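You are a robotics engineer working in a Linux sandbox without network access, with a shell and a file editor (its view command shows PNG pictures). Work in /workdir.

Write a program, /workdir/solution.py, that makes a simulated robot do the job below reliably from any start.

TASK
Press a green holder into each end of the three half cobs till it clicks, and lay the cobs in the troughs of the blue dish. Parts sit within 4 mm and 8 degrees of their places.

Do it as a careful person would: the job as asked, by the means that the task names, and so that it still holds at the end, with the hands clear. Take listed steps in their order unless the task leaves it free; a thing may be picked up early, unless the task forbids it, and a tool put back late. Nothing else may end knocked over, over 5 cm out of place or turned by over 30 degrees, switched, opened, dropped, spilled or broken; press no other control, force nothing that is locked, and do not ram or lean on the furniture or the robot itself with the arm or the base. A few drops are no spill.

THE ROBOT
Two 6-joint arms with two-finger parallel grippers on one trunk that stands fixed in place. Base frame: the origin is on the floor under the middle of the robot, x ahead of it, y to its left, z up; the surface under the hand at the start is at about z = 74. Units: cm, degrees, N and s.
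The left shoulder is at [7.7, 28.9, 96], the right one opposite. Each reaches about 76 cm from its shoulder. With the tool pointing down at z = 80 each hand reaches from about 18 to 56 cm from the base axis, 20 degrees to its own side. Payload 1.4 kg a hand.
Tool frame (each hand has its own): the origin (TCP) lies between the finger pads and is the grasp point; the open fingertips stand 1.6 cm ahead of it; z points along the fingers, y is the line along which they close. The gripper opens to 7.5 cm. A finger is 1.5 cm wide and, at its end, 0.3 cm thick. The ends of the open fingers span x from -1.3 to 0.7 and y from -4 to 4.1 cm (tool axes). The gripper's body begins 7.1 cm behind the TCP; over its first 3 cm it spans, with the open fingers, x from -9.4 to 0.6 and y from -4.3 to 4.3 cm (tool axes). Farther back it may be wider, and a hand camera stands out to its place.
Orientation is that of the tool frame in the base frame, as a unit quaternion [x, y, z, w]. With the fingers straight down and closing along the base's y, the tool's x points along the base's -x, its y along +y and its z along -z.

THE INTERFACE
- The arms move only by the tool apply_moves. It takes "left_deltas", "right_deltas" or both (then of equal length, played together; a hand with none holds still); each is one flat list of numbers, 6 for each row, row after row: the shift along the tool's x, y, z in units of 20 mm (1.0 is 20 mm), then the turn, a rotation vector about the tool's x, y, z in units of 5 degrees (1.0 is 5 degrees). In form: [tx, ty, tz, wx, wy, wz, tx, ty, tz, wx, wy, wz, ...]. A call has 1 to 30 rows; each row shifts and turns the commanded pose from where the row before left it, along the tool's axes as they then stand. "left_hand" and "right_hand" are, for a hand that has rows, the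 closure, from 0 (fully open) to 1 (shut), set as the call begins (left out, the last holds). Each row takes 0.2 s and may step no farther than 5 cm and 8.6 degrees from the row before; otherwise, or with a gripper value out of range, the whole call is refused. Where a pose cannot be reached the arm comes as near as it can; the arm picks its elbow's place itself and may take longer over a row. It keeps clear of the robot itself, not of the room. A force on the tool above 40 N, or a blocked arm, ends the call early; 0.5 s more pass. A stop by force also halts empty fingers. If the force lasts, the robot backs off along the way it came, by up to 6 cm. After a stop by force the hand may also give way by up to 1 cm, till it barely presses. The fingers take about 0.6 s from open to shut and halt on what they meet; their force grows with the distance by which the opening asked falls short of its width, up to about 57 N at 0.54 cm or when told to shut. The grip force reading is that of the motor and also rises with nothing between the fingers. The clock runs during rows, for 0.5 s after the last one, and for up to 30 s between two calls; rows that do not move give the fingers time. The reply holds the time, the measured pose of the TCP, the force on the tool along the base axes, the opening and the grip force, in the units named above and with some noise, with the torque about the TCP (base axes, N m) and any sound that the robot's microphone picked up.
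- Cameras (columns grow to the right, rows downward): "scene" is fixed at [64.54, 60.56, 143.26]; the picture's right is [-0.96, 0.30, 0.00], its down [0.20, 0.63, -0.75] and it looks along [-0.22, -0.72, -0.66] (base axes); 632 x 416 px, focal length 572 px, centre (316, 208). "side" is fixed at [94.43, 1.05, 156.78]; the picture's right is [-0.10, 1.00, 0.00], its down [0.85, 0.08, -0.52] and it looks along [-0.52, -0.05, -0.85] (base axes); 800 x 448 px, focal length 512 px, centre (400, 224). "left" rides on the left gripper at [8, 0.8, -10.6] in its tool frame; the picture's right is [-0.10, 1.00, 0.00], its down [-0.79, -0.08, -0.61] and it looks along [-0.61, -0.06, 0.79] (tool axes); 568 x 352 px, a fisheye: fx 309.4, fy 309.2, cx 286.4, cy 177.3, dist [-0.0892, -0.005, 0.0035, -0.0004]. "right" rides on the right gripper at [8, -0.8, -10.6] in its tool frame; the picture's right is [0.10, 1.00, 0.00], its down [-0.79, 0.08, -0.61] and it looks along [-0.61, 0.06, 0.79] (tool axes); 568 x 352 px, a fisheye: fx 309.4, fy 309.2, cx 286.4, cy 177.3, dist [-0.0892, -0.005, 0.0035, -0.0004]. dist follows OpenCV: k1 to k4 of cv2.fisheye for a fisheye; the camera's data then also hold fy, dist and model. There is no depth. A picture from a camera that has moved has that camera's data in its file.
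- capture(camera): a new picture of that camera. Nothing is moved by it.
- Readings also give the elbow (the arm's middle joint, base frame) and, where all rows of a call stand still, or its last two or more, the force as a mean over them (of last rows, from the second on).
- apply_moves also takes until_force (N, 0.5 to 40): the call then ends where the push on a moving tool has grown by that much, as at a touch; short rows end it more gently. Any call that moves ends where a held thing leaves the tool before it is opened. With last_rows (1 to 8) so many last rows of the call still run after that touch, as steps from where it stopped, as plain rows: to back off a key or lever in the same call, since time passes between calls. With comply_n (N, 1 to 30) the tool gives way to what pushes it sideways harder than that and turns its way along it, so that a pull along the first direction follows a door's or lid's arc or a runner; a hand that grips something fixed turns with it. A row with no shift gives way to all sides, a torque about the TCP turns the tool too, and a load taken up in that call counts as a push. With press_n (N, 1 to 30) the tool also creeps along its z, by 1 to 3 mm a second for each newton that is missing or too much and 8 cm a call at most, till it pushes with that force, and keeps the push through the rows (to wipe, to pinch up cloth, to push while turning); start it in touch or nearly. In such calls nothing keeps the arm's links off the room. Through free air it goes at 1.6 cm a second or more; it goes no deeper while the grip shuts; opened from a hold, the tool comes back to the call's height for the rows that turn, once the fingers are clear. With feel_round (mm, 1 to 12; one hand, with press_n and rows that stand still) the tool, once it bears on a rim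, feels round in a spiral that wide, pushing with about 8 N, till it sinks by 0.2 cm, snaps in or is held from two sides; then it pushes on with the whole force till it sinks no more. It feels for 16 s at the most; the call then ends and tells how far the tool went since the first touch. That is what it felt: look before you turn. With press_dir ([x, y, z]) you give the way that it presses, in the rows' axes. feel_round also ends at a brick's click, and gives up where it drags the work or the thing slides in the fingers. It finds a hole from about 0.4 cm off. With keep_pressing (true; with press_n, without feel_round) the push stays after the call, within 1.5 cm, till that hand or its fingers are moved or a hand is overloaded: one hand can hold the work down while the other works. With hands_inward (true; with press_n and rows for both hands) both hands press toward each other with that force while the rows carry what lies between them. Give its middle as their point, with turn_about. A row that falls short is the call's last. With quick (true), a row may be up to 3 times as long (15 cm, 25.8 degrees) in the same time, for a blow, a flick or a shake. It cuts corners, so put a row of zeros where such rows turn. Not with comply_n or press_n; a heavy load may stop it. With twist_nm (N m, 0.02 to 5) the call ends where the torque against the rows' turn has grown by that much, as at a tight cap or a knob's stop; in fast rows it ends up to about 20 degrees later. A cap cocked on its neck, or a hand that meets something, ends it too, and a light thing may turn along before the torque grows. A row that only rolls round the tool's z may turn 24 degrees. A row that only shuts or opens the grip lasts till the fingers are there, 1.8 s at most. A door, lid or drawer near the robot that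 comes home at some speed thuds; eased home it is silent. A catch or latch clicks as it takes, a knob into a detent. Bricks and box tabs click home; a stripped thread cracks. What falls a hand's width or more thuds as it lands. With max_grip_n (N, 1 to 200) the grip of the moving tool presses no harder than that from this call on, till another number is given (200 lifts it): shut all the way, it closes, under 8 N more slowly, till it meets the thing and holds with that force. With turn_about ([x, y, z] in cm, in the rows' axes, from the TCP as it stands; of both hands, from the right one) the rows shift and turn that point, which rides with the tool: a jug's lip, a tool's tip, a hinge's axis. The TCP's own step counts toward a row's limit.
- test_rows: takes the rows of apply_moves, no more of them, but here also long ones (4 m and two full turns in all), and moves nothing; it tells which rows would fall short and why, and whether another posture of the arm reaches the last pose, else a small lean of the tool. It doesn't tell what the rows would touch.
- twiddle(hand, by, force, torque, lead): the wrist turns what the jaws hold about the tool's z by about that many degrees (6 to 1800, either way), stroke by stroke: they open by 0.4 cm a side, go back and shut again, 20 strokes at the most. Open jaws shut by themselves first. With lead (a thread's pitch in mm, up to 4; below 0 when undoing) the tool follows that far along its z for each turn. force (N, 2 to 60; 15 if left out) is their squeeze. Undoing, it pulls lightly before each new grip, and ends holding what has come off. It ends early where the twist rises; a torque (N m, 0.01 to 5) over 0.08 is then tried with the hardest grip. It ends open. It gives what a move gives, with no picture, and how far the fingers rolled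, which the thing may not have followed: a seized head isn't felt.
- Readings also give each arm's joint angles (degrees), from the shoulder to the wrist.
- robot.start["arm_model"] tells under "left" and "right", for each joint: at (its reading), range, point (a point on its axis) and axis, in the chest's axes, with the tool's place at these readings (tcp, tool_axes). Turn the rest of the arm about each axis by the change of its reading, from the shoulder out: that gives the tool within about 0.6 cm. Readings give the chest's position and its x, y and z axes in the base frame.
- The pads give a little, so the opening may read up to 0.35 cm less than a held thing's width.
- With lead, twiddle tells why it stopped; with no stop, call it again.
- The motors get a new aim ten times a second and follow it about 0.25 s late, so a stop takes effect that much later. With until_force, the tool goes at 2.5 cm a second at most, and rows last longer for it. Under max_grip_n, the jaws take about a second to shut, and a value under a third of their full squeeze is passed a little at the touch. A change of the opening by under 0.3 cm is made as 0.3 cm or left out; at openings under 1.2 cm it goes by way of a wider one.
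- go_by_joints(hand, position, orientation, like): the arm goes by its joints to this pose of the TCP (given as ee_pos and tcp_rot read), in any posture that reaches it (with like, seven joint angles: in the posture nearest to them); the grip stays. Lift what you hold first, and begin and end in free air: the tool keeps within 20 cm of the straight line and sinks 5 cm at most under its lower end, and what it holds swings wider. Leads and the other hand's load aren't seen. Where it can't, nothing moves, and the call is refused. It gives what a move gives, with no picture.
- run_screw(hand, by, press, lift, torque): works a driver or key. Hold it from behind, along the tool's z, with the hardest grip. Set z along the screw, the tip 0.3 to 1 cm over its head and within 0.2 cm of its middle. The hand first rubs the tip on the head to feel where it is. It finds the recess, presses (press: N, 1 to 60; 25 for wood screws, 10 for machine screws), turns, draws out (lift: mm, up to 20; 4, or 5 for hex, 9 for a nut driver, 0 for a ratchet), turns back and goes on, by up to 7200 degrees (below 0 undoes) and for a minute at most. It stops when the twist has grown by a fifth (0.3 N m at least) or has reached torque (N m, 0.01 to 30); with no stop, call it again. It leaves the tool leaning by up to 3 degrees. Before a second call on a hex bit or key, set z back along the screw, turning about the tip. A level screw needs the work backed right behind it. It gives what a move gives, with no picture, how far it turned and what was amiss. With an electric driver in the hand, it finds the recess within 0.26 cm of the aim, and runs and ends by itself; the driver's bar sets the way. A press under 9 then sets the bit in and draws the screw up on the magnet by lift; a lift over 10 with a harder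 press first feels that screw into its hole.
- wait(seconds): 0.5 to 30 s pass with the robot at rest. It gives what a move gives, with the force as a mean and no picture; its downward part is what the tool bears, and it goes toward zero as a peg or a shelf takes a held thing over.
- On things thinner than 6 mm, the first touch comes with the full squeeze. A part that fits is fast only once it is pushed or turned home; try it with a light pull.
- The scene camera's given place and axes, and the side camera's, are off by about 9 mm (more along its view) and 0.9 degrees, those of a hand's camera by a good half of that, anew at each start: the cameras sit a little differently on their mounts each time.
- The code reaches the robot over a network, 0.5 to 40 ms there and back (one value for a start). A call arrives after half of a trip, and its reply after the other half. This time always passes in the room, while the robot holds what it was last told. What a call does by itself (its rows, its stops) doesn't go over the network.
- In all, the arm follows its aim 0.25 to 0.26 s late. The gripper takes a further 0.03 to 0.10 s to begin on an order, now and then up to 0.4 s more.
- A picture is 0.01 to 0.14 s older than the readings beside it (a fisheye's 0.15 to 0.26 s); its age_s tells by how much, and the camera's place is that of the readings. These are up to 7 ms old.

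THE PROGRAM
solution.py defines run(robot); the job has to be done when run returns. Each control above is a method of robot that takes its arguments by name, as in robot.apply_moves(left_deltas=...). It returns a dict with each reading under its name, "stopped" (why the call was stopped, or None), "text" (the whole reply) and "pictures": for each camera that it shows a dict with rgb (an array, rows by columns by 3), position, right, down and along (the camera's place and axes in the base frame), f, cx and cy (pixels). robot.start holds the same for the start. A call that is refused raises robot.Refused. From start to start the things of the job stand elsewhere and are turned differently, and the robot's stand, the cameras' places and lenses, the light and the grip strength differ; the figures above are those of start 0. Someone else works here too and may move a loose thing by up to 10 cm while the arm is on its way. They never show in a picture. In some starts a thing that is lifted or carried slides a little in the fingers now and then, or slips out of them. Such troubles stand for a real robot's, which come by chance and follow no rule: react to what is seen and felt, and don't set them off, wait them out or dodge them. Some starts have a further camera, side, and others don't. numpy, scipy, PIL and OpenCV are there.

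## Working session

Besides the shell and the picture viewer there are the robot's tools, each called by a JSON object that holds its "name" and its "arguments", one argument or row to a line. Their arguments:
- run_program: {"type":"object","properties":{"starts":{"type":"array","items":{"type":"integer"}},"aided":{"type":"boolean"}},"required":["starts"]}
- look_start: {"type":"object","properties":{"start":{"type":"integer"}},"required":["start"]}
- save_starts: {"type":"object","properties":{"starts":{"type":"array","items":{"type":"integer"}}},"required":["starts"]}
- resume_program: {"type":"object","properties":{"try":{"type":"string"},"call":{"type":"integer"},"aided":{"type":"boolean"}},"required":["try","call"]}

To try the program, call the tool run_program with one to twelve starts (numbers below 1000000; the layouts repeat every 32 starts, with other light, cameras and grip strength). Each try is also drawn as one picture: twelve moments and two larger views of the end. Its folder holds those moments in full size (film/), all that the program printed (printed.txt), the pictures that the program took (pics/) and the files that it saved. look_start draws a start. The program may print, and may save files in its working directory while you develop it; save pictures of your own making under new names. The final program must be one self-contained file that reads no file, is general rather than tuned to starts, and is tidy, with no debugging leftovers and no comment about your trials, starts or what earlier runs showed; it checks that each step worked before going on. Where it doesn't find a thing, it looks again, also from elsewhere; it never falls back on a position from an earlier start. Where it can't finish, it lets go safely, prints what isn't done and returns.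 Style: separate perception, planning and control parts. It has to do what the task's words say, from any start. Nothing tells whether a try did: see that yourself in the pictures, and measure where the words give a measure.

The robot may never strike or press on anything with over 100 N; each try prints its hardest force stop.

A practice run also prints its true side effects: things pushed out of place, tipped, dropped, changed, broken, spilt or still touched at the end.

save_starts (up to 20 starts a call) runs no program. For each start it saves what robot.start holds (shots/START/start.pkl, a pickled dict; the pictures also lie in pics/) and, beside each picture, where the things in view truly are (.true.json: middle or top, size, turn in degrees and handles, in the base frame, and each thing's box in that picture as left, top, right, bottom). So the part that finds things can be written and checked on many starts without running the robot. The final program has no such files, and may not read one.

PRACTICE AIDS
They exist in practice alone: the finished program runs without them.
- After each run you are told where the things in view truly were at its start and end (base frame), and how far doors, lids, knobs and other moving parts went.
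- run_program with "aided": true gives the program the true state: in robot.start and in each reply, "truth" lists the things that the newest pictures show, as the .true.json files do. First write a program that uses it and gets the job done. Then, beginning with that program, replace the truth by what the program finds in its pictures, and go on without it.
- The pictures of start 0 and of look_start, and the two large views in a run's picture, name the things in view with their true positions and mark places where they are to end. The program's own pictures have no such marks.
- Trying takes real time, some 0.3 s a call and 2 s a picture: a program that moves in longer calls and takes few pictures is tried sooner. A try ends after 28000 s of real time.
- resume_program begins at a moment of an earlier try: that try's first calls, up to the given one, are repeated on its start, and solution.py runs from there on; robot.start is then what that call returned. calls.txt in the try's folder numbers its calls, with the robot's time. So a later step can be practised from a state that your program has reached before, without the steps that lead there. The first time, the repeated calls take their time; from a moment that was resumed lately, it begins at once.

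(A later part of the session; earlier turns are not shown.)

```bash
cd /workdir && cat parts/p1_model.py
```

```text
"""Press a holder into each end of three half cobs and lay the cobs in the troughs of the dish.

One hand holds a cob while the other presses the holders in.  Every picture refines the places
of the things together with the true geometry of the arms, so that both hands work in one frame.
The parts are: models, perception, planning and control.  Units: cm, radians, N.
"""
import itertools
import re
from dataclasses import dataclass

import cv2
import numpy as np
from scipy.sparse.csgraph import dijkstra
from scipy.spatial import ConvexHull
from scipy.spatial.transform import Rotation

DEG = np.pi / 180
X, Y, Z = 0, 1, 2
UP = np.array([0, 0, 1.0])


class Trouble(Exception):
    """A step did not work out; the job looks again and goes on from what it finds."""


# ======================================================================================
# Models: geometry, the things of the job and the robot
# ======================================================================================

def rot(axis, angle):
    """Pose(s) that turn about a coordinate axis."""
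    angle = np.asarray(angle, float)
    out = np.broadcast_to(np.eye(4), angle.shape + (4, 4)).copy()
    i, j = (axis + 1) % 3, (axis + 2) % 3
    out[..., i, i] = out[..., j, j] = np.cos(angle)
    out[..., j, i] = np.sin(angle)
    out[..., i, j] = -np.sin(angle)
    return out


def shift(x=0.0, y=0.0, z=0.0):
    """Pose(s) that only translate."""
    offset = np.stack(np.broadcast_arrays(x, y, z), -1)
    out = np.broadcast_to(np.eye(4), offset.shape[:-1] + (4, 4)).copy()
    out[..., :3, 3] = offset
    return out


def inverse(pose):
    out = pose.copy()
    out[..., :3, :3] = np.swapaxes(pose[..., :3, :3], -1, -2)
    out[..., :3, 3:] = -out[..., :3, :3] @ pose[..., :3, 3:]
    return out


def transform(pose, points):
    """Points (n, 3), or balls (n, 4) with their radius last, carried by pose(s)."""
    moved = points[..., :3] @ np.swapaxes(pose[..., :3, :3], -1, -2) + pose[..., None, :3, 3]
    rest = np.broadcast_to(points[..., 3:], moved.shape[:-1] + (points.shape[-1] - 3,))
    return np.concatenate([moved, rest], -1)


def from_step(step):
    """The pose given by a translation and a rotation vector."""
    out = shift(*step[:3])
    out[:3, :3] = Rotation.from_rotvec(step[3:]).as_matrix()
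    return out


def to_step(pose):
    return np.r_[pose[:3, 3], Rotation.from_matrix(pose[:3, :3]).as_rotvec()]


def adjoint(pose):
    """Maps a small step in a pose's own axes to a twist in the base frame."""
    turn = pose[:3, :3]
    return np.block([[turn, np.cross(pose[:3, 3], turn.T).T], [np.zeros((3, 3)), turn]])


def unit(vector):
    return vector / (np.linalg.norm(vector, axis=-1, keepdims=True) + 1e-12)


def heading(pose):
    return np.arctan2(pose[..., 1, 0], pose[..., 0, 0])


def grid(*axes):
    """All combinations of the given values, one to a row."""
    return np.array(list(itertools.product(*axes)), float)


FACES = unit(np.array([d for d in grid(*[(-1, 0, 1)] * 3) if d.any()] + [(0, 1, .2), (0, -1, .2)]))
FAR = 4.0


class Solid:
    """A convex body round some balls (x, y, z, radius), bounded by planes of fixed directions."""

    def __init__(self, balls):
        self.balls = np.array(balls, float)
        centres, radii = self.balls[:, :3], self.balls[:, 3:]
        self.bounds = (centres @ FACES.T + radii).max(0)
        self.low, self.high = (centres - radii).min(0), (centres + radii).max(0)


def box(xs, ys, zs):
    return Solid(grid(xs, ys, zs, [0]))


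def clearance(balls, bodies):
    """Least gap (up to FAR) of each set of balls (..., n, 4) from some (solid, pose) pairs."""
    flat = balls.reshape(-1, 4)
    gaps = np.full(len(flat), FAR)
    for solid, pose in bodies:
        local = (flat[:, :3] - pose[:3, 3]) @ pose[:3, :3]
        out = np.maximum(local - solid.high, solid.low - local)
        near = np.flatnonzero(np.maximum(np.maximum(out[:, 0], out[:, 1]), out[:, 2]) - flat[:, 3] < gaps)
        exact = (local[near] @ FACES.T - solid.bounds).max(1) - flat[near, 3]
        gaps[near] = np.minimum(gaps[near], exact)
    return gaps.reshape(balls.shape[:-1]).min(-1)


def hidden(eye, points, bodies, margin):
    """Which points lie behind one of the bodies, grown by a margin, as seen from the eye."""
    covered = np.zeros(len(points), bool)
    rays = points - eye
    aims = unit(rays)
    for solid, pose in bodies:
        centre = pose[:3, :3] @ (solid.low + solid.high) / 2 + pose[:3, 3] - eye
        size = np.linalg.norm(solid.high - solid.low) / 2 + 2 * margin
        near = np.flatnonzero(centre @ centre - np.maximum(aims @ centre, 0) ** 2 < size ** 2)
        normals = FACES @ pose[:3, :3].T
        room = solid.bounds + margin - normals @ (eye - pose[:3, 3])
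        if near.size and room.min() < 0:
            rate = rays[near] @ normals.T + 1e-12
            enter = np.where(rate < 0, room / rate, 0).max(1)
            leave = np.where(rate > 0, room / rate, 1).min(1)
            covered[near] |= enter < np.minimum(leave, 1)
    return covered


def lathe(profile, sides, squareness=2):
    """Points on a round or rounded-square bar along x, from (x, radius) pairs."""
    angle = np.arange(sides) * 2 * np.pi / sides
    section = np.c_[np.cos(angle), np.sin(angle)]
    section /= np.linalg.norm(section, squareness, axis=1, keepdims=True)
    return np.concatenate([np.c_[np.full(sides, x), radius * section] for x, radius in profile])


def slab(profile, half_size, corner):
    """Points on a plate with round corners, from (z, inset) pairs."""
    angle = np.radians(grid((0, 90, 180, 270), np.linspace(1, 89, 5)).sum(1))
    way = np.c_[np.cos(angle), np.sin(angle)]
    return np.concatenate([np.c_[np.sign(way) * (np.array(half_size) - corner) + way * (corner - inset),
                                 np.full(len(way), z)] for z, inset in profile])


@dataclass(eq=False)
class Kind:
    """A sort of thing.  Its frame lies in the middle of its coloured body, x along its axis."""
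    name: str
    count: int
    weight: float
    half_size: tuple
    outline: np.ndarray
    solids: list


TABLE = 74.0
PIN_TIP = 4.0           # ahead of the middle of a holder's handle
PIN_DEPTH = 2.15        # of a seated pin in the cob
COB = Kind('cob', 3, 1.7, (5.5, 2.25, 2.25),
           lathe([(-5.43, 2.14), (-5.2, 2.21), (5.2, 2.21), (5.43, 2.14)], 32),
           [Solid([(x, 0, 0, 2.25) for x in (-3.2, -1.1, 1.1, 3.2)]
                  + [(*point, .5) for point in lathe([(-5, 1.75), (5, 1.75)], 8)])])
HOLDER = Kind('holder', 6, .1, (1.75, .9, .9),
              lathe([(-1.77, .68), (-1.57, .86), (1.6, .88), (1.71, .83)], 24, 3.3),
              [Solid(grid((-1.3, 0, 1.25), (-.4, .4), (-.4, .4), [.5])),
               Solid([(x, 0, 0, .2) for x in (2.2, 3, PIN_TIP - .2)])])
DISH = Kind('dish', 1, 0, (7.2, 10.8, 1.05),
            slab([(-.7, .38), (0, .12), (.7, .07), (1.05, .39)], (7.2, 10.77), 1.42),
            [box((-7.2, 7.2), (-10.8, 10.8), (-1.05, .75))])
TROUGH_PITCH = 6.55
TROUGHS = [shift(0, k * TROUGH_PITCH, 1.95) for k in (-1, 0, 1)]
SEATED = shift(PIN_DEPTH - PIN_TIP)     # a seated holder, from the mouth of its hole


def mouth(end):
    """Pose, in a cob's frame, of the hole in the end -1 or +1; its x points inward."""
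    return rot(Z, np.pi * (end > 0)) @ shift(-COB.half_size[X])


FULL_OPENING = 7.5
TIP = np.array([.13, 0, 1.55])
FINGER_ROWS = [(1.4, -.2, .47, .15, 2), (.6, -.9, .4, .22, 3), (-.4, -1.8, .3, .32, 3), (-1.8, -3, .17, .45, 4),
               (-3.5, -4.4, 0, .62, 4), (-5.1, -5.8, -.3, .9, 4), (-6.7, -8.2, -.6, 1.2, 4)]


def finger(side, rows):
    """A stretch of a shut finger, from rows of balls (z, first x, last x, radius, count)."""
    return Solid([(x, side * r, z, r) for z, first, last, r, n in rows for x in np.linspace(first, last, n)])


FINGERS = [(side, finger(side, rows)) for side in (-1, 1) for rows in (FINGER_ROWS[:5], FINGER_ROWS[4:])]
TORSO = [(box(*sides), np.eye(4)) for sides in (((-6, 18), (-44, 44), (81, 86)), ((-8, 8), (-10, 10), (0, 160)),
                                                ((0, 12), (25, 35), (86, 99)), ((0, 12), (-35, -25), (86, 99)))]

UPPER_ARM, FOREARM, WRIST_LINK, TOOL = 26.4, np.array([-6, 0, 24.5]), 7.4, np.array([4.4, 0, 16.63])
ELBOW_STRAIGHT = np.arctan2(-FOREARM[X], FOREARM[Z])
JOINT_AXES = (Z, Y, Y, Y, X, Z)
JOINT_OFFSETS = [shift(), shift(2), shift(z=UPPER_ARM), shift(*FOREARM), shift(z=WRIST_LINK), shift()]
JOINT_LOW = np.array([-140 * DEG, -88 * DEG, ELBOW_STRAIGHT + 8 * DEG, -88 * DEG, -88 * DEG, -118 * DEG])
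JOINT_HIGH = np.radians([140, 118, 170, 88, 88, 118])
STIFFNESS = np.array([80, 80, 80, 10, 10, 10]) * 100.0      # servos, N cm per radian
FLEX_SHARE = .06                                            # what the links add to a servo's give, unread
WEIGHTS = [(1, (0, 0, 13.2), 9.8), (2, (-3, 0, 12.2), 11.8), (4, (0, 0, 0), 3.9), (6, (-3.5, 0, -10), 7.8)]
SAG = np.radians([0, .05, -.04, .6, .95, .5]) / 100         # unread bend per N cm of the arm's own weight


def link_frames(root, joints):
    """The frames that follow each joint, and last the tool's."""
    frames = [root]
    for k, (offset, axis) in enumerate(zip(JOINT_OFFSETS, JOINT_AXES)):
        frames.append(frames[-1] @ offset @ rot(axis, joints[..., k]))
    return frames[1:] + [frames[-1] @ shift(*TOOL)]


def joint_twists(frames):
    """Base-frame twist (..., 6, joint) that turning each joint gives to what lies beyond it."""
    axes = np.stack([frame[..., :3, axis] for frame, axis in zip(frames, JOINT_AXES)], -1)
    points = np.stack([frame[..., :3, 3] for frame in frames[:6]], -1)
    return np.concatenate([np.cross(points, axes, axis=-2), axes], -2)


def joint_torques(frames, point, force):
    """Torques about the joints of a force at a point of the hand."""
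    wrench = np.concatenate(np.broadcast_arrays(force, np.cross(point, force)), -1)
    return (wrench[..., None] * joint_twists(frames)).sum(-2)


def solve_joints(root, tool):
    """Joint angles for tool pose(s).  Out of reach, the elbow comes out beyond its range."""
    local = inverse(root) @ tool
    wrist = local[..., :3, 3] - local[..., :3, :3] @ TOOL
    azimuth = np.arctan2(wrist[..., Y], wrist[..., X])
    turn = rot(Z, -azimuth) @ local
    pitch = np.arctan2(turn[..., 0, 2], turn[..., 2, 2]) % (2 * np.pi)
    out = np.hypot(wrist[..., X], wrist[..., Y]) - JOINT_OFFSETS[1][X, 3] - WRIST_LINK * np.sin(pitch)
    up = wrist[..., Z] - WRIST_LINK * np.cos(pitch)
    forearm = np.linalg.norm(FOREARM)
    cosine = (out ** 2 + up ** 2 - UPPER_ARM ** 2 - forearm ** 2) / (2 * UPPER_ARM * forearm)
    bend = np.where(cosine <= 1, np.arccos(np.clip(cosine, -1, 1)), -np.sqrt(np.abs(cosine - 1)))
    shoulder = np.arctan2(out, up) - np.arctan2(forearm * np.sin(bend), UPPER_ARM + forearm * np.cos(bend))
    elbow = bend + ELBOW_STRAIGHT
    return np.stack([azimuth, shoulder, elbow, pitch - shoulder - elbow, -np.arcsin(np.clip(turn[..., 1, 2], -1, 1)),
                     np.arctan2(turn[..., 1, 0], turn[..., 1, 1])], -1)


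class Unknown:
    """Six numbers that the pictures refine: a pose, or one angle for each joint."""

    def __init__(self, value, slot):
        self.value = value
        self.slot = slice(6 * slot, 6 * slot + 6)

    def changed(self, step):
        return self.value + step if self.value.ndim == 1 else self.value @ from_step(step)


class Arm:
    """What is known of one arm.  'Joints' are true angles, 'readings' those that its motors report."""

    def __init__(self, name, root, zero, play):
        self.name = name
        self.side = 1 if name == 'left' else -1
        self.nominal_root = shift(6, 30 * self.side, 96)
        self.root, self.zero, self.play = root, zero, play
        self.readings = np.zeros(6)
        self.opening = self.asked_opening = FULL_OPENING
        self.load = None
        self.links = [
            (1, Solid([(0, 0, z, 4.5) for z in np.linspace(14, UPPER_ARM, 3)])),
            (2, Solid([(-6, 0, z, 4.3) for z in np.linspace(0, FOREARM[Z], 5)])),
            (3, Solid([(0, 0, 0, 4.2), (-6.2, 0, WRIST_LINK, 4)])),
            (6, Solid([(-4.4, 0, z, 3.5) for z in (-11.5, -14, -17)] + [(-8, 0, -11.5, 1.8)])),
            (6, Solid(grid((-7.9, -4.4, -.9), (-2.8, 0, 2.8), [-8.6], [1.7]))),
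            (6, Solid([(x, .085 * x * self.side, -11.2, .9) for x in (1, 2.7, 4.4, 6.1)])),
            (6, Solid([(8.7, .85 * self.side, -11.5, 1.9)]))]

    def error(self, angles):
        """True less read joint angles in a posture."""
        frames = link_frames(self.nominal_root, angles)
        torque = sum(joint_torques(frames, transform(frames[k], np.array([at]))[..., 0, :], -weight * UP)
                     * (np.arange(6) <= k) for k, at, weight in WEIGHTS)
        return self.zero.value + self.play.value + SAG * torque

    def joints(self):
        return self.readings + self.error(self.readings)

    def frames(self, joints=None):
        return link_frames(self.root.value, self.joints() if joints is None else joints)

    def tool(self, joints=None):
        return self.frames(joints)[-1]

    def solve(self, tool):
        return solve_joints(self.root.value, tool)

    def holds(self):
        """Whether the fingers have been halted, and stand as wide as the load is."""
        width = 2 * self.load.kind.half_size[Y]
        return max(self.asked_opening + .12, .72 * width) < self.opening < width + .6

    def holds_by_tips(self):
        """Whether the load has slid so far that the fingers have closed in behind its widest part."""
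        return self.opening < self.load.width - .04

    def slack(self, joints):
        """How far the tightest joint is from the end of its range; a nearly straight elbow has little to give."""
        angles = joints - self.zero.value
        bend = angles[..., 2] - ELBOW_STRAIGHT
        stretch = .56 * (bend * abs(bend) - (JOINT_LOW[2] - ELBOW_STRAIGHT) ** 2)
        return np.minimum(np.minimum(angles - JOINT_LOW, JOINT_HIGH - angles).min(-1), stretch)

    def bodies(self, joints=None, opening=None):
        """The arm and its fingers as (solid, pose) pairs."""
        frames = self.frames(joints)
        half = np.asarray(self.opening if opening is None else opening) / 2
        return ([(solid, frames[k]) for k, solid in self.links]
                + [(solid, frames[-1] @ shift(y=side * half)) for side, solid in FINGERS])


class Thing:
    """A dish, cob or holder; its pose is in the base frame, or in the tool frame of the arm that holds it."""

    def __init__(self, kind, pose):
        self.kind, self.pose = kind, pose
        self.arm = None
        self.roll = np.eye(4)   # of a held thing: its pose, as it lay, from the upright one
        self.gripped = None     # of a held thing: its pose in the hand as the fingers shut
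        self.width = 0.0        # of a held thing: the opening at which they halted
        self.presses = 0        # of a held thing: presses in a row with this grip that did not end in a click
        self.holders = {}       # of a cob: end -> pose of the holder that sits in it
        self.pin_votes = 0.0    # of a holder: evidence that the pin lies along +x
        self.pin_looks = 0      # of a holder: extra looks taken to tell that
        self.misses = 0         # pictures in a row that did not show it in its place
        self.match = 0.0        # share of its outline that the last picture confirmed
        self.failures = 0       # steps with it that went wrong
        self.layings = 0        # of a cob: how often it was laid in a trough

    def place(self):
        return self.pose.value if self.arm is None else self.arm.tool() @ self.pose.value

    def parts(self):
        return [(self.kind, np.eye(4))] + [(HOLDER, local) for local in self.holders.values()]

    def bodies(self, place=None):
        place = self.place() if place is None else place
        return [(solid, place @ local) for kind, local in self.parts() for solid in kind.solids]


def balls_of(bodies):
    """The balls (..., n, 4) of (solid, pose) pairs whose poses may be stacked alike."""
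    return np.concatenate([transform(pose, solid.balls) for solid, pose in bodies], -2)
```

```bash
cd /workdir && cat parts/p4_act.py
```

```text
# ======================================================================================
# Control: moving the arms, and the steps of the job
# ======================================================================================

ROW_UNITS = np.r_[[2.0] * 3, [5 * DEG] * 3]
ROWS_PER_CALL = 30
ROW_TURN = 7.5 * DEG
FREE_PACE, CAREFUL_PACE = 3.2, 1.0      # cm for each row
NO_PUSH = np.zeros(3)
RAKE_FORCE = 1.8
SURE_OF_PIN = .5
MOST_TRIM = np.radians([1, 1, 1.3, 3.5, 3.5, 3.5])
CLOSE_GAP = 1.3                         # between pin and cob for the last look
POKES = np.array([(0, 0, 0), (0, 0, 0), (0, 0, .3), (0, 0, -.3), (0, .3, 0), (0, -.3, 0)])


class Driver:
    """Plays joint angles on the robot as rows, and keeps the scene's readings up to date."""

    def __init__(self, robot, scene):
        self.robot, self.scene = robot, scene
        self.aims = {arm: arm.readings for arm in scene.arms}       # what is commanded, as readings
        self.goals = {arm: arm.joints() for arm in scene.arms}      # the true joints that this is meant to give
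        self.trims = {arm: np.zeros(6) for arm in scene.arms}       # what friction asks for on top
        self.adrift = set()                                         # arms whose command is not exactly known

    def capture(self, camera):
        return self.scene.picture(camera, self.robot.capture(camera=camera)['pictures'][camera])

    def give(self, arm, joints, push=NO_PUSH):
        """How far the joints yield to the load that the hand carries and to a push that it gives."""
        frames = arm.frames(joints)
        local, weight = (arm.load.pose.value[:3, 3], arm.load.kind.weight) if arm.load else (TIP, 0)
        return joint_torques(frames, transform(frames[-1], local[None])[..., 0, :], push + weight * UP) / STIFFNESS

    def aim(self, arm, joints, push=NO_PUSH):
        """The readings to command so that the joints truly stand at these angles while the hand pushes."""
        bend = FLEX_SHARE * (self.give(arm, joints, push) - self.give(arm, joints))
        aim = joints - arm.error(joints - arm.zero.value) + self.give(arm, joints, push) + bend + self.trims[arm]
        return np.clip(aim, JOINT_LOW, JOINT_HIGH)

    def rows(self, corners, pace):
        """Aims, one for each row, that lead the arms (arm -> aims) through their corners in step."""
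        ways = {arm: np.r_[[self.aims[arm]], aims] for arm, aims in corners.items()}
        counts = 1
        for arm, way in ways.items():
            tools = link_frames(arm.nominal_root, np.linspace(way[:-1], way[1:], 9))[-1]
            steps = inverse(tools[:-1]) @ tools[1:]
            turns = np.arccos(np.clip((np.trace(steps, axis1=-2, axis2=-1) - 2) / 2, -1, 1))
            need = np.maximum(np.linalg.norm(steps[..., :3, 3], axis=-1) / pace, turns / ROW_TURN).max(0) * 8
            counts = np.maximum(counts, np.ceil(need).astype(int))
        return {arm: np.concatenate([np.linspace(first, last, count + 1)[1:]
                                     for first, last, count in zip(way, way[1:], counts)]) for arm, way in ways.items()}

    def play(self, corners, pace=CAREFUL_PACE, **options):
        """Moves the arms through aims and lets them come to rest; returns what was heard."""
        paths = self.rows({arm: np.r_[aims, [aims[-1]] * 2] for arm, aims in corners.items()}, pace)
        count = len(next(iter(paths.values())))
        paths = {arm: paths.get(arm, np.tile(self.aims[arm], (count, 1))) for arm in self.scene.arms}
        heard = ''
        for first in range(0, count, ROWS_PER_CALL):
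            stretches = {arm: path[first:first + ROWS_PER_CALL] for arm, path in paths.items()}
            for arm, aims in stretches.items():
                tools = link_frames(arm.nominal_root, np.r_[[self.aims[arm]], aims])[-1]
                steps = [to_step(step) / ROW_UNITS for step in inverse(tools[:-1]) @ tools[1:]]
                options[arm.name + '_deltas'] = np.round(steps, 9).ravel().tolist()
            try:
                reply = self.robot.apply_moves(**options)
            except self.robot.Refused as refusal:
                self.goals = {arm: arm.joints() for arm in paths}
                raise Trouble(f'a move was refused: {refusal}') from refusal
            self.aims.update({arm: aims[-1] for arm, aims in stretches.items()})
            self.scene.read(reply)
            heard += ''.join(line for line in reply['text'].split('\n') if line.startswith('heard'))
            short = re.search(r'out of reach.*?row (\d+).*', reply['text'])
            if reply['stopped'] or short:
                for arm, aims in stretches.items():
                    self.take_over(arm, arm.readings if reply['stopped'] else aims[:int(short[1])][-1])
                self.adrift = set(paths)
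                raise Trouble(reply['stopped'] or short[0])
        return heard

    def take_over(self, arm, aim):
        """Goes on from where a call has ended early: after a stop the robot aims at the pose that it has."""
        self.aims[arm], self.goals[arm], self.trims[arm] = aim, arm.joints(), np.zeros(6)

    def anchor(self, arm):
        """Commands the pose that the arm has in free air as a whole, so that rows start from a known one again."""
        self.take_over(arm, self.aim(arm, arm.joints()))
        tool = link_frames(arm.nominal_root, self.aims[arm])[-1]
        try:
            self.scene.read(self.robot.go_by_joints(hand=arm.name, position=tool[:3, 3].tolist(),
                                                    orientation=Rotation.from_matrix(tool[:3, :3]).as_quat().tolist(),
                                                    like=list(self.scene.reply[arm.name + '_joint angles'])))
            self.adrift.remove(arm)
        except self.robot.Refused as refusal:
            print('Trouble:', refusal)

    def follow(self, arm, corners, opening=None):
        """Goes through free air by the corners of a way, pausing at each so as not to cut it."""
        self.trims[arm] = np.zeros(6)
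        if arm in self.adrift:
            self.anchor(arm)
        self.goals[arm] = corners[-1]
        options = {} if opening is None else {arm.name + '_hand': 1 - opening / FULL_OPENING}
        self.play({arm: np.repeat(self.aim(arm, np.array(corners)), 2, 0)[:-1]}, FREE_PACE, **options)
        if np.abs(arm.joints() - corners[-1]).max() > 7 * DEG:
            self.goals[arm] = arm.joints()
            self.adrift.add(arm)
            raise Trouble(f'the {arm.name} arm did not get to where it was sent')

    def line(self, arm, tool, push=NO_PUSH, pace=CAREFUL_PACE):
        """Takes the tool along a straight line."""
        start = arm.tool(self.goals[arm])
        step = to_step(inverse(start) @ tool)
        shares = np.linspace(0, 1, int(np.linalg.norm(step[:3]) / pace) + 2)[1:]
        joints = arm.solve(np.array([start @ from_step(share * step) for share in shares]))
        if arm.slack(joints).min() < -DEG:
            raise Trouble(f'the {arm.name} arm cannot go straight on')
        self.goals[arm] = joints[-1]
        return self.play({arm: self.aim(arm, joints, push)}, 1.3 * pace)

    def settle(self, arm, tolerance):
        """Trims the aim till the hand, in free air, stands at its goal in spite of the joints' friction."""
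        goal = self.goals[arm]
        for leniency in np.linspace(1, 2.5, 8):
            miss = to_step(inverse(arm.tool()) @ arm.tool(goal))
            if np.linalg.norm(miss * (1, 1, 1, 5, 5, 5)) < tolerance * leniency:
                return
            self.trims[arm] = np.clip(self.trims[arm] + .6 * (goal - arm.joints()), -MOST_TRIM, MOST_TRIM)
            self.play({arm: [self.aim(arm, goal)]})
        if np.linalg.norm((arm.tool() - arm.tool(goal))[:3, 3]) > .55:
            self.trims[arm] = np.zeros(6)
            self.adrift.add(arm)
            raise Trouble(f'something is in the way of the {arm.name} hand')

    def grip(self, arm, opening):
        """Sets the fingers; they squeeze the harder the more the opening falls short of what they hold."""
        arm.asked_opening = opening
        self.play({arm: [self.aims[arm]] * 3}, **{arm.name + '_hand': 1 - opening / FULL_OPENING})


class Press:
    """Pushes a holder and a cob together along their axis.

    The joints are soft, so each arm aims beyond its place by what they yield to the force.
    Places of the pin's tip are given from the mouth of the hole, with x pointing into it.
    """

    def __init__(self, driver, cob_arm, pin_arm, seat):
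        self.driver, self.cob_arm, self.pin_arm = driver, cob_arm, pin_arm
        self.mouth = seat @ inverse(SEATED)
        self.axes = (cob_arm.load.place() @ self.mouth)[:3, :3]
        self.holding, self.start = driver.goals[cob_arm], pin_arm.tool(driver.goals[pin_arm])
        self.force, self.clicked = 0.0, False
        self.first = self.aimed = self.tip()

    def tip(self):
        """Where the tip is, allowing for the unread bend of the links."""
        places = []
        for arm, force in ((self.cob_arm, -self.force), (self.pin_arm, self.force)):
            joints = arm.joints()
            bend = self.driver.give(arm, joints, force * self.axes[:, X]) - self.driver.give(arm, joints)
            places.append(arm.tool(joints - FLEX_SHARE * bend) @ arm.load.pose.value)
        return (inverse(places[0] @ self.mouth) @ places[1] @ shift(PIN_TIP))[:3, 3]

    def push(self, force, tip):
        """Aims at a force and a place of the tip; returns where that has got to."""
        driver = self.driver
        count = 3 + int(abs(force - self.force) / 2)
        pushes = np.linspace(self.force, force, count)[1:, None] * self.axes[:, X]
        moves = (np.linspace(self.aimed, tip, count)[1:] - self.first) @ self.axes.T
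        pressing = self.pin_arm.solve(shift(*moves.T) @ self.start)
        self.force, self.aimed, driver.goals[self.pin_arm] = force, np.array(tip), pressing[-1]
        heard = driver.play({self.pin_arm: driver.aim(self.pin_arm, pressing, pushes),
                             self.cob_arm: driver.aim(self.cob_arm, self.holding, -pushes)})
        self.clicked |= 'snap' in heard or 'click' in heard
        return self.tip()

    def taken_over(self):
        """The same press, begun anew from where the arms stand after a trouble."""
        if self.driver.goals[self.cob_arm] is self.holding:
            return self
        press = Press(self.driver, self.cob_arm, self.pin_arm, self.mouth @ SEATED)
        press.clicked = self.clicked
        return press

    def touch(self, offset):
        """Steps the tip onto the cob along the camera's line of sight, on which errors of distance do not matter."""
        camera = self.pin_arm.tool() @ self.driver.scene.cameras[self.pin_arm.name].value
        sight = ((self.pin_arm.load.place() @ shift(PIN_TIP))[:3, 3] - camera[:3, 3]) @ self.axes
        sight /= max(sight[X], np.linalg.norm(sight) * .7)
        trim = np.zeros(3)
        for depth in np.arange(-.9, 1, .3):
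            tip = self.push(0, offset + depth * sight + trim)
            if depth > 0 and tip[X] < depth - .5:
                break
            trim += (offset + tip[X] * sight - tip) * (0, 1, 1)
        return tip

    def advance(self, force, origin):
        """Pushes on along the axis through a point."""
        tip = self.push(force, (np.clip(self.tip()[X] + .15, origin[X], PIN_DEPTH + .5), *origin[1:]))
        if tip[X] > PIN_DEPTH + 1.3 or np.linalg.norm((tip - origin)[1:]) > .9 + force / 40:
            raise Trouble('the holder slid off the cob')
        return tip

    def enter(self, offset, most_force):
        """Feeds the pin in with a light push; False, with the pin drawn back, if it bears on the cob's face instead."""
        touched = self.touch(offset)
        for force in range(2, most_force + 1, 2):
            if self.advance(force, touched)[X] > touched[X] + .6 or self.clicked:
                return True
        self.push(0, touched)
        return self.push(0, touched - (CLOSE_GAP, 0, 0))[X] > touched[X] - .3

    def drive_home(self):
        entered = self.tip()
        while not self.clicked and self.force < PRESS_FORCE + 2:
            self.advance(self.force + 2, entered)
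        self.push(0, self.tip())
        self.push(0, self.tip())

    def withdraw(self):
        """Draws the pin clear, pulling if the hole holds it; False if it sits fast."""
        stuck = self.push(0, self.tip())
        clear = (min(stuck[X], 0) - CLOSE_GAP, *stuck[1:])
        for force in range(0, -13, -2):
            if self.push(force, clear)[X] < clear[X] + .7:
                self.push(0, clear)
                return True
        self.push(0, stuck)
        return False


class Job:
    """Decides from the state of the scene what comes next, does it, and checks it."""

    def __init__(self, robot):
        self.scene = Scene(robot.start)
        self.planner = Planner(self.scene)
        self.driver = Driver(robot, self.scene)
        self.surveys, self.surveyed = 0, False
        self.given_up = 0       # how many things the last hunt left missing
        self.reviews = 0        # of all places, when no next step was found

    # ---- moving about

    def make_way(self, arm, postures):
        """Sends the other arm aside if it is near any of the postures, to where it does not lock this one in."""
        planner, other = self.planner, self.scene.other(arm)
        needed = [body for joints in postures for body in planner.reach_of(arm, joints)]
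        if clearance(balls_of(planner.reach_of(other)), needed) < ARMS_APART:
            way_back = np.linspace(postures[0], rest(arm), 5)[1:3]
            needed += [body for joints in way_back for body in planner.reach_of(arm, joints)]
            for place in planner.waiting_places(other, needed)[:8]:
                way = planner.route(other, place)
                if way is not None:
                    return self.driver.follow(other, way[1:])

    def travel(self, arm, goal, then=(), opening=None):
        """Brings the arm to a posture, with room for those that follow it."""
        self.make_way(arm, [goal, *then])
        way = self.planner.route(arm, goal)
        if way is None:
            self.make_way(arm, [*np.linspace(arm.joints(), goal, 6), *then])
            way = self.planner.route(arm, goal)
        if way is None:
            raise Trouble(f'no free way for the {arm.name} arm')
        self.driver.follow(arm, way[1:], opening)

    def hover(self, arm, tool, opening=None):
        self.travel(arm, arm.solve(shift(z=HOVER) @ tool), [arm.solve(tool)], opening)

    def descend(self, arm, tool):
        for height, tolerance in ((.8, .1), (0, .12)):
            self.driver.line(arm, shift(z=height) @ tool)
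            self.driver.settle(arm, tolerance)

    def feel_for_table(self, arm, tool):
        """Lets the fingertips, which stand just above the table, sink lightly onto it."""
        lower = shift(z=-.8) @ tool
        if arm.slack(arm.solve(lower)) > 0:
< truncated lines 284-388 >
...1])
            matches.append(thing.match)
            if thing is not scene.dish and np.isfinite(thing.match):
                break
        if not (all(not match < .5 for match in matches) if thing is scene.dish else matches[-1] > .7):
            before = thing.place()
            scene.lose(thing)
            scene.find(pictures, [thing.kind])
            if thing in scene.missing or np.linalg.norm((thing.place() - before)[:3, 3]) > tolerance:
                raise Trouble(f'a {thing.kind.name} is not where it was')
            scene.observe(pictures[0])

    def check_held(self, arm, look=False):
        """Makes sure that the hand still holds its load; for a cob, or if asked, also sees how."""
        thing = arm.load
        if not arm.holds():
            raise Trouble(f'the {arm.name} hand does not hold its {thing.kind.name}')
        if look or thing.kind is COB:
            self.scene.observe_load(self.driver.capture(arm.name), thing)

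    # ---- taking and leaving things

    def take(self, arm, thing, grip):
        scene, driver = self.scene, self.driver
        thing.failures += 1
        self.hover(arm, upright(thing.place()) @ grip.tool, grip.opening)
        before = thing.place()
        self.check_lying(arm, thing)
        if before[:3, X] @ thing.place()[:3, X] < 0:
            if thing.kind is HOLDER:
                raise Trouble('the holder lies the other way round')
            scene.turn_round(thing)
        tool = upright(thing.place()) @ grip.tool
        if not np.isfinite(self.planner.rate(arm, tool[None], np.array([grip.opening]),
                                             self.planner.obstacles([thing]), leeway=True)[0]):
            raise Trouble(f'no room to grip the {thing.kind.name}')
        self.descend(arm, tool)
        if thing.kind is HOLDER:
            self.feel_for_table(arm, tool)
        driver.grip(arm, grip.shut)
        scene.attach(thing, arm)
        thing.roll = inverse(upright(thing.place())) @ thing.place()
        self.rise(arm)
        self.check_held(arm)
        thing.failures -= 1

    def leave(self, arm, place, tolerance=np.inf):
        """Sets the load down at a place, anew if it lands too far off along its axis, and sees where it lies."""
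        scene, driver, thing = self.scene, self.driver, arm.load
        tool = place @ inverse(thing.pose.value)
        for _ in range(3):
            self.descend(arm, shift(z=.25) @ tool)
            driver.line(arm, tool, push=-.7 * thing.kind.weight * UP)
            miss = (inverse(place) @ thing.place())[X, 3]
            if abs(miss) < tolerance:
                break
            tool = shift(*-.8 * miss * place[:3, X]) @ tool
        scene.detach(arm)
        driver.grip(arm, release_opening(thing))
        self.rise(arm)
        self.check_lying(arm, thing)

    def carry(self, arm, place):
        self.hover(arm, place @ inverse(arm.load.pose.value))
        self.check_held(arm)
        shunned = self.planner.shunned
        self.planner.shunned = shunned + arm.load.bodies(place)
        self.leave(arm, place)
        self.planner.shunned = shunned

    def set_aside(self, arm):
        """Puts the load down on a free spot of the table."""
        place = self.planner.resting_place(arm)
        if place is None:
            raise Trouble(f'no room to put the {arm.load.kind.name} down')
        self.carry(arm, place)

    def rake(self, holder, arms):
        """Draws a holder that no grip reaches nearer, with the back of a finger; False if no arm can."""
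        scene, driver = self.scene, self.driver
        rake = self.planner.rake(holder, arms)
        if rake is None:
            return False
        holder.failures += 1
        arm, pull, before = rake.arm, shift(*rake.pull), holder.place()
        driver.grip(arm, 3)
        self.travel(arm, arm.solve(shift(z=RAKE_HOVER) @ rake.tool), arm.solve(np.array([rake.tool, pull @ rake.tool])))
        self.check_lying(arm, holder)
        tool = shift(*(holder.place() - before)[:3, 3]) @ rake.tool
        driver.grip(arm, 0)
        driver.line(arm, shift(z=.5) @ tool)
        driver.settle(arm, .15)
        for place, force in ((tool, RAKE_FORCE), (pull @ tool, RAKE_FORCE), (pull @ tool, 0)):
            driver.line(arm, place, push=-force * UP)
        scene.put(holder, shift(*.9 * rake.pull) @ holder.place())
        self.rise(arm)
        driver.grip(arm, 3)
        self.check_lying(arm, holder, np.inf)
        if np.linalg.norm((holder.place() - before)[:3, 3]) > 2:
            holder.failures -= 1
        return True

    def relay(self, thing, taker, grips, givers):
        """Moves a thing so that the taker can grip it, or nearer to that; False if no arm can."""
        move = self.planner.relay(thing, taker, grips, givers)
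        if move:
            giver, grip, spot = move
            self.take(giver, thing, grip)
            self.carry(giver, spot @ thing.roll)
        return bool(move)

    def fetch_holder(self, taker, givers):
        """Brings one more holder to where the taker can grip it for pressing; False if none can be."""
        ready = [holder for holder, _ in self.planner.ready_holders(taker)]
        others = sorted((holder for holder in self.scene.loose(HOLDER) if holder not in ready), key=lambda holder:
                        np.linalg.norm(holder.place()[:3, 3] - taker.root.value[:3, 3]) + 20 * holder.failures)
        return (any(self.relay(holder, taker, PRESS_GRIPS, givers) for holder in others)
                or any(self.rake(holder, givers) for holder in others if holder.failures < 8))

    # ---- pressing a holder in

    def line_up(self, cob_arm, pin_arm, seat):
        """Looks at cob and holder, and brings the pin onto the cob's axis, close before the hole."""
        for arm in (cob_arm, pin_arm):
            self.check_held(arm, look=True)
        target = cob_arm.load.place() @ seat @ shift(-PIN_DEPTH - CLOSE_GAP)
        self.driver.line(pin_arm, target @ inverse(pin_arm.load.pose.value))

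    def insert(self, cob_arm, pin_arm, seat):
        """Finds the hole and presses the holder home; if that fails, the pin is drawn clear again."""
        self.line_up(cob_arm, pin_arm, seat)
        for offset in POKES:
            self.line_up(cob_arm, pin_arm, seat)
            if cob_arm.holds_by_tips():
                break
            press = Press(self.driver, cob_arm, pin_arm, seat)
            try:
                if not press.enter(offset, 12 if pin_arm.load.failures > 1 else 8):
                    continue
                press.drive_home()
            except Trouble as trouble:
                print('Trouble:', trouble)
                if not (cob_arm.holds() and pin_arm.holds()):
                    return False
                press = press.taken_over()
            return press.clicked or not press.withdraw()
        return False

    def press(self, cob_arm, pin_arm):
        scene, driver = self.scene, self.driver
        cob, holder = cob_arm.load, pin_arm.load
        holder.failures += 1
        for thing in (cob, holder):
            thing.presses += 1
        ends = [end for end in (-1, 1) if end not in cob.holders]
        found = self.planner.meeting(cob_arm, pin_arm, ends) or self.planner.meeting(cob_arm, pin_arm, ends, ANY_ROLL)
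        if found is None:
            raise Trouble('the hands cannot meet with these grips')
        end, meeting = found
        apart = lambda: cob.place() @ meeting.seat @ shift(-STANDOFF) @ inverse(holder.pose.value)
        self.travel(cob_arm, cob_arm.solve(meeting.cob @ inverse(cob.pose.value)))
        way = self.planner.route(pin_arm, pin_arm.solve(apart()))
        if way is None:
            raise Trouble('no free way to the cob')
        driver.follow(pin_arm, way[1:])
        seated = self.insert(cob_arm, pin_arm, meeting.seat)
        if seated:
            scene.join(cob, end, meeting.seat, pin_arm)
            driver.grip(pin_arm, 3.2)
        driver.line(pin_arm, apart())
        if not seated:
            raise Trouble('the holder did not click in')

    # ---- the whole job

    def lay(self, arm):
        scene, cob = self.scene, arm.load
        place = self.planner.laying_place(arm)
        if place is None:
            cob.failures += 1
            return self.set_aside(arm)
        local = inverse(scene.dish.place()) @ place
        self.hover(arm, place @ inverse(cob.pose.value))
        self.check_held(arm)
        self.check_lying(arm, scene.dish)
        cob.layings += 1
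        self.leave(arm, scene.dish.place() @ local, .13)

    def go_on(self, cob_arm):
        """The next step with the cob that an arm holds; after a slide or a failed press, things are gripped anew."""
        pin_arm = self.scene.other(cob_arm)
        if len(cob_arm.load.holders) == 2:
            self.lay(cob_arm)
        elif cob_arm.holds_by_tips():
            self.set_aside(cob_arm)
        elif pin_arm.load and pin_arm.load.presses:
            self.set_aside(pin_arm)
        elif pin_arm.load:
            self.press(cob_arm, pin_arm)
        elif cob_arm.load.presses >= 2:
            cob_arm.load.failures += 1
            self.set_aside(cob_arm)
        elif ready := self.planner.ready_holders(pin_arm):
            self.take(pin_arm, *ready[0])
        elif not self.fetch_holder(pin_arm, [pin_arm]):
            self.set_aside(cob_arm)

    def gather(self):
        """The next step toward having all holders within reach of a grip; False if there is none."""
        scene, planner = self.scene, self.planner
        far = [holder for holder in planner.beyond_grip() if holder.failures < 8]
        free = [arm for arm in scene.arms if not arm.load]
        blockers = planner.blockers(far)
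        for thing in blockers:
            takers = [(arm, grips) for arm, cob, grips in planner.jobs() if cob is thing][:2]
            takers += [(arm, PRESS_GRIPS if thing.kind is HOLDER else COB_GRIPS) for arm in scene.arms]
            if thing.failures < 4 and any(self.relay(thing, arm, grips, free) for arm, grips in takers):
                return True
        return any(self.bring_in(holder, free) for holder in far)

    def bring_in(self, holder, arms):
        """Moves a holder from a poor place: by a grip if that is easy or nothing else will do, or else by raking."""
        lift = lambda: any(self.relay(holder, taker, PRESS_GRIPS, arms) for taker in self.scene.arms)
        return self.planner.ease_of_grip(holder) > 0 and lift() or self.rake(holder, arms) or lift()

    def begin(self):
        """The next step toward holding a cob, with holders ready for it; False if there is none."""
        for arm, cob, grips in self.planner.jobs():
            other = self.scene.other(arm)
            free = [hand for hand in self.scene.arms if not hand.load]
            pairs = self.planner.ready_holders(other)
            ready = len(pairs) + bool(other.load)
            cramping = [pair for pair in pairs if not pair[0].failures and self.planner.cramps(other, pair[0].place())]
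            direct = self.planner.grips(arm, cob, grips)
            if arm.load:
                self.set_aside(arm)
            elif ready + len(cob.holders) < 2 and self.fetch_holder(other, free):
                pass
            elif not ready and len(cob.holders) < 2:
                continue
            elif direct and cramping and not other.load and len(cob.holders) < 2:
                self.take(other, *cramping[0])
            elif direct:
                self.take(arm, cob, direct[min(cob.failures, len(direct) - 1)])
            elif not self.relay(cob, arm, grips, free):
                continue
            return True
        return False

    def step(self):
        """Does the next thing; False when nothing is left to do."""
        scene = self.scene
        self.given_up = min(self.given_up, len(scene.missing))
        for thing in [thing for thing in scene.things if thing.arm is None and thing.misses >= 2]:
            scene.lose(thing)
        cob_arms = [arm for arm in scene.arms if arm.load and arm.load.kind is COB]
        unsure = [holder for holder in scene.loose(HOLDER) if holder.pin_votes < SURE_OF_PIN and holder.pin_looks < 4]
        if not self.surveyed:
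            self.survey()
        elif len(scene.missing) > self.given_up:
            self.hunt()
        elif unsure:
            self.look_for_pin(unsure[0])
        elif cob_arms:
            self.go_on(cob_arms[0])
        elif not (self.gather() or self.begin()):
            return self.review()
        return True

    def clear_hands(self):
        for arm in self.scene.arms:
            if arm.load:
                self.set_aside(arm)
            self.to_rest(arm)

    def review(self):
        """Frees the hands and takes a last look; True if there is something to look for or to put right."""
        scene = self.scene
        self.clear_hands()
        self.look_round()
        doubtful = [thing for thing in scene.loose(HOLDER) + scene.loose(COB)
                    if thing.misses >= 2 or thing.kind is HOLDER or not scene.is_done(thing)]
        if self.reviews >= 3 or not (doubtful or scene.lacks(COB)):
            return False
        self.reviews, self.given_up = self.reviews + 1, 0
        for thing in doubtful:
            scene.lose(thing)
        return True

    def recover(self):
        """Notes what the hands have lost, gets them clear of the table, and looks whether things have moved."""
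        scene = self.scene
        for arm in scene.arms:
            if arm.load and not arm.holds():
                opening = release_opening(arm.load)
                scene.lose(arm.load)
                self.driver.grip(arm, max(opening, arm.opening))
            if arm.tool()[Z, 3] < TABLE + HOVER:
                self.rise(arm)
        self.look_round()

    def persist(self, step, most_steps):
        """Repeats a step, and recovers from troubles, till it returns False; True if it came to that."""
        in_a_row = 0
        for _ in range(most_steps):
            try:
                if in_a_row:
                    self.recover()
                if not step():
                    return True
                in_a_row = 0
            except Trouble as trouble:
                print('Trouble:', trouble)
                in_a_row += 1
                if in_a_row > 8:
                    break
        return False

    def report(self):
        scene = self.scene
        faults = [f'a cob has {len(cob.holders)} of its 2 holders and lies {scene.misfit(cob)[0]:.1f} cm off a trough'
                  for cob in scene.things if cob.kind is COB and not scene.is_done(cob)]
        faults += [f'a {thing.kind.name} was not found' for thing in scene.missing]
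        print('Not done: ' + '; '.join(faults) if faults else 'Done.')

    def run(self):
        if not self.persist(self.step, 90) and self.surveyed:
            self.persist(self.clear_hands, 5)
        self.report()


def run(robot):
    Job(robot).run()
```

```bash
cd /workdir && sed -n 280,392p parts/p4_act.py; cat tools/quick.py | head -120
```

```text
    def feel_for_table(self, arm, tool):
        """Lets the fingertips, which stand just above the table, sink lightly onto it."""
        lower = shift(z=-.8) @ tool
        if arm.slack(arm.solve(lower)) > 0:
            self.driver.line(arm, lower)
        else:
            self.driver.line(arm, tool, push=-UP)

    def rise(self, arm):
        """Lifts the hand straight up, as far as the arm allows."""
        tools = shift(z=np.linspace(0, HOVER, 11)) @ arm.tool(self.driver.goals[arm])
        able = np.cumprod(arm.slack(arm.solve(tools)) > 0).sum()
        if able > 1:
            self.driver.line(arm, tools[able - 1])

    # ---- looking

    def view_of(self, arm, target):
        """A picture, in a list, of a point from a new side; none if the arm finds no such place."""
        posture = self.planner.view(arm, target)
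        way = None if posture is None else self.planner.route(arm, posture)
        if way is None:
            return []
        self.driver.follow(arm, way[1:], None if arm.load else FULL_OPENING)
        return [self.driver.capture(arm.name)]

    def look_closer(self, target):
        """The same by whichever arm is better placed for it, with the scene refined by it."""
        arm = min(self.scene.arms, key=lambda arm: np.linalg.norm(target - arm.root.value[:3, 3]) + 30 * bool(arm.load))
        pictures = self.view_of(arm, target) or self.view_of(self.scene.other(arm), target)
        for picture in pictures:
            self.scene.observe(picture)
        return pictures

    def look_round(self):
        pictures = [self.driver.capture(camera) for camera in self.scene.cameras]
        self.scene.confirm(pictures, [])
        self.scene.find(pictures)

    def to_rest(self, arm):
        self.travel(arm, rest(arm))

    def find_dish(self):
        """Pictures, taken with the arms drawn in, in which the dish has been found."""
        scene, driver = self.scene, self.driver
        pictures = []
        for swing in (0, 25, -25):
            for arm in scene.arms:
                driver.follow(arm, [rest(arm, swing)], FULL_OPENING)
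            pictures += [driver.capture(camera) for camera in (scene.cameras if swing else scene.fixed)]
            scene.find(pictures if swing else pictures[:1], [DISH])
            if scene.dish in scene.things:
                scene.confirm(pictures, [])
                return pictures
        raise Trouble('the dish was not found')

    def survey(self):
        """Learns the arms' true geometry and the places of all things from views round the dish."""
        scene = self.scene
        scene.forget()
        self.surveys += 1
        pictures = self.find_dish()
        scene.map_patch()
        scene.find_leaflet(pictures)
        for arm in scene.arms:
            for target in scene.around_dish():
                for picture in self.view_of(arm, target):
                    if all(earlier.camera != arm.name for earlier in pictures):
                        scene.turn_wrist(arm, picture)
                    scene.observe(picture)
                    pictures.append(picture)
            self.to_rest(arm)
        scene.find(pictures)
        agreed = scene.refit(pictures)
        scene.observe(self.driver.capture(scene.fixed[0]))
        if scene.dish in scene.missing or self.surveys < 3 and (scene.dish.match < .5 or not agreed):
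            raise Trouble('the views of the parts do not agree')
        scene.map_patch()
        scene.find_leaflet(pictures)
        self.surveyed = True

    def hunt(self):
        """Looks for the missing things: from where the cameras are, then where they were last, then all round."""
        scene = self.scene
        self.given_up = len(scene.missing)
        pictures = [self.driver.capture(camera) for camera in scene.cameras]
        targets = [thing.place()[:3, 3] for thing in scene.missing if thing.place()[Z, 3] > TABLE][:2] * 2
        for target in [None, *targets, *scene.around_dish() * 2]:
            if target is not None:
                pictures = pictures[-4:] + self.look_closer(target)
            scene.find(pictures)
            if not scene.missing:
                break
        self.given_up = len(scene.missing)
        scene.confirm(pictures, [])
        scene.map_patch()

    def look_for_pin(self, holder):
        holder.pin_looks += 1
        self.look_closer(holder.place()[:3, 3])

    def check_lying(self, arm, thing, tolerance=1.0):
        """Makes sure from close by that a thing lies where it is thought to."""
        scene = self.scene
        scene.unsettle(thing)
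        pictures, matches = [], []
        for camera in [arm.name] + scene.fixed:
            pictures.append(self.driver.capture(camera))
            scene.observe(pictures[-1])
            matches.append(thing.match)
            if thing is not scene.dish and np.isfinite(thing.match):
                break
        if not (all(not match < .5 for match in matches) if thing is scene.dish else matches[-1] > .7):
"""Planning only: perfect perception and control.  quick.py N.. [-v] [-m (real meetings)] [-jK (jitter seed)]"""
import os
os.environ['OMP_NUM_THREADS']=os.environ['OPENBLAS_NUM_THREADS']='1'
from lib import *
load(('p1_model','p2_see','p3_plan','p4_act'),globals());cv2.setNumThreads(1)
from truth import things as truth_things
KIND={'corn dish':DISH,'half corn cob':COB,'corn holder':HOLDER}
f=lambda t:'%s%s%s@%.0f'%(t.kind.name[0],len(t.holders) or '',t.place()[:2,3].round(1),heading(t.place())/DEG)
def build(n,jit=0):
    st=pickle.load(open(f'/workdir/shots/{n%32}/start.pkl','rb'));job=Job(type('R',(),dict(start=st))());sc=job.scene;tr=truth_things(n%32);r=job.r=np.random.default_rng(n+100*jit)
    J=shift(*r.normal(size=2)*.5) if jit else np.eye(4)
    for k in(DISH,COB,HOLDER):
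        for t in tr:
            if KIND.get(t['name']) is k:
                T=J@shift(*t['centre'][:2],TABLE+k.half_size[2])@rot(Z,(t['yaw']+180*(k is HOLDER))*DEG);th=sc.lacks(k)[0];sc.missing.remove(th);sc.things.append(th);sc.put(th,T@shift(-1.1) if k is HOLDER else T)
    assert not sc.missing
    if jit:
        for a in sc.arms: a.zero.value=r.normal(size=6)*ZERO_SPREAD
    D=sc.dish.place()[:2,3];L=[t for t in tr if t['name']=='leaflet' and np.linalg.norm(t['centre'][:2]-D)<35]
    sc.map_patch();sc.wall_off(J@shift(*L[0]['centre'][:2],74)@rot(Z,L[0]['yaw']*DEG)@shift(y=-9.65) if L else sc.dish_ahead()@shift(y=13.5))
    for a in sc.arms: a.readings=rest(a)-a.error(rest(a));job.driver.take_over(a,a.readings)
    job.surveyed=True;return job
def trial(n,jit=0,verbose=False,meet=False):
    import io,contextlib,traceback
    job=build(n,jit);sc,dr,r=job.scene,job.driver,job.r;log=[];t0=time.time()
    def play(corners,pace=0,**o):
        for a in corners:
            q=dr.goals[a]
            for _ in range(3): a.readings=q-a.error(a.readings)
            dr.aims[a]=a.readings
        for a in sc.arms:
            if a.name+'_hand' in o: a.opening=7.5*(1-o[a.name+'_hand'])
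        return ''
    dr.play=play;job.check_lying=job.check_held=lambda *a:None;job.insert=lambda *a:True;dr.capture=sc.observe=lambda *a:None
    at=sc.attach
    def attach(t,a): a.opening=2*t.kind.half_size[1]-.08;at(t,a)
    sc.attach=attach
    def hunt():
        sc.things+=sc.missing;sc.missing=[]
    job.hunt=hunt
    drag=job.rake
    def d(h,*a):
        P=h.place()
        if not drag(h,*a): return False
        Q=h.place();s=r.uniform(.7,1.1);sc.put(h,shift(*(P+(Q-P)*s)[:3,3])@rot(Z,heading(P)+r.normal()*.2));log.append('dr')
        if verbose: print('rake',P[:2,3].round(1),f(h),'%.0fs'%(time.time()-t0))
        return True
    job.rake=d
    for h in sc.loose(HOLDER): h.pin_votes=3
    if not meet:
        def press(c,p): e=1 if -1 in c.load.holders else -1;sc.join(c.load,e,mouth(e)@SEATED,p);p.opening=3.2
        job.press=press
    for name in('take','press','lay','set_aside','carry'):
        def wrap(fn,name):
            def g(*a,**k):
                log.append(name[:2]+''.join(x.name[0].upper() for x in a if isinstance(x,Arm))[:1]+''.join(x.kind.name[0] for x in a if isinstance(x,Thing)))
                if verbose: print(name,*[x.name if isinstance(x,Arm) else f(x) if isinstance(x,Thing) else 'slant%.0f sc%.1f'%(x.slant,x.score) if isinstance(x,Grip) else x[:2,3].round(1) if name=='carry' else '' for x in a],'%.0fs'%(time.time()-t0),flush=True)
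                return fn(*a,**k)
            return g
        setattr(job,name,wrap(getattr(job,name),name))
    fo=dr.follow;W=[]
    def follow(a,c,o=None):
        if a.load:
            P=(a.tool(np.concatenate([np.linspace(p,q,8) for p,q in zip([a.joints(),*c],c)]))@a.load.pose.value)[:,:3,3];out=sc.outside(P,sc.patch).max()
            if out>3 or P[:,2].max()>94: W.append('%s%s:%s%.0f/%.0f'%(log[-1][:3],a.name[0],a.load.kind.name[0],out,P[:,2].max()-74))
        return fo(a,c,o)
    dr.follow=follow
    buf=io.StringIO()
    try:
        with contextlib.redirect_stdout(sys.stdout if verbose else buf): job.run()
    except Exception: traceback.print_exc()
    good=sum(sc.is_done(c) for c in sc.loose(COB))==3;T=[l.replace('Trouble: ','') for l in buf.getvalue().split('\n') if l.startswith('Tr')]
    print(n,'OK' if good else 'FAIL','%.0fs'%(time.time()-t0),{k:sum(l.startswith(k) and l.endswith(e) for l in log) for k,e in(('dr',''),('ca',''),('se',''))},'cobs',*[l[2] for l in log if l[:2]=='ta' and l[-1]=='c'],{x:T.count(x) for x in T},*W,flush=True)
    if not good: print('    ',*map(f,sc.things),flush=True)
    return job
if __name__=='__main__':
    jit=[int(a[2:]) for a in sys.argv if a[:2]=='-j']
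    for n in [int(a) for a in sys.argv[1:] if a.isdigit()]: trial(n,*jit[:1],verbose='-v' in sys.argv,meet='-m' in sys.argv)
```

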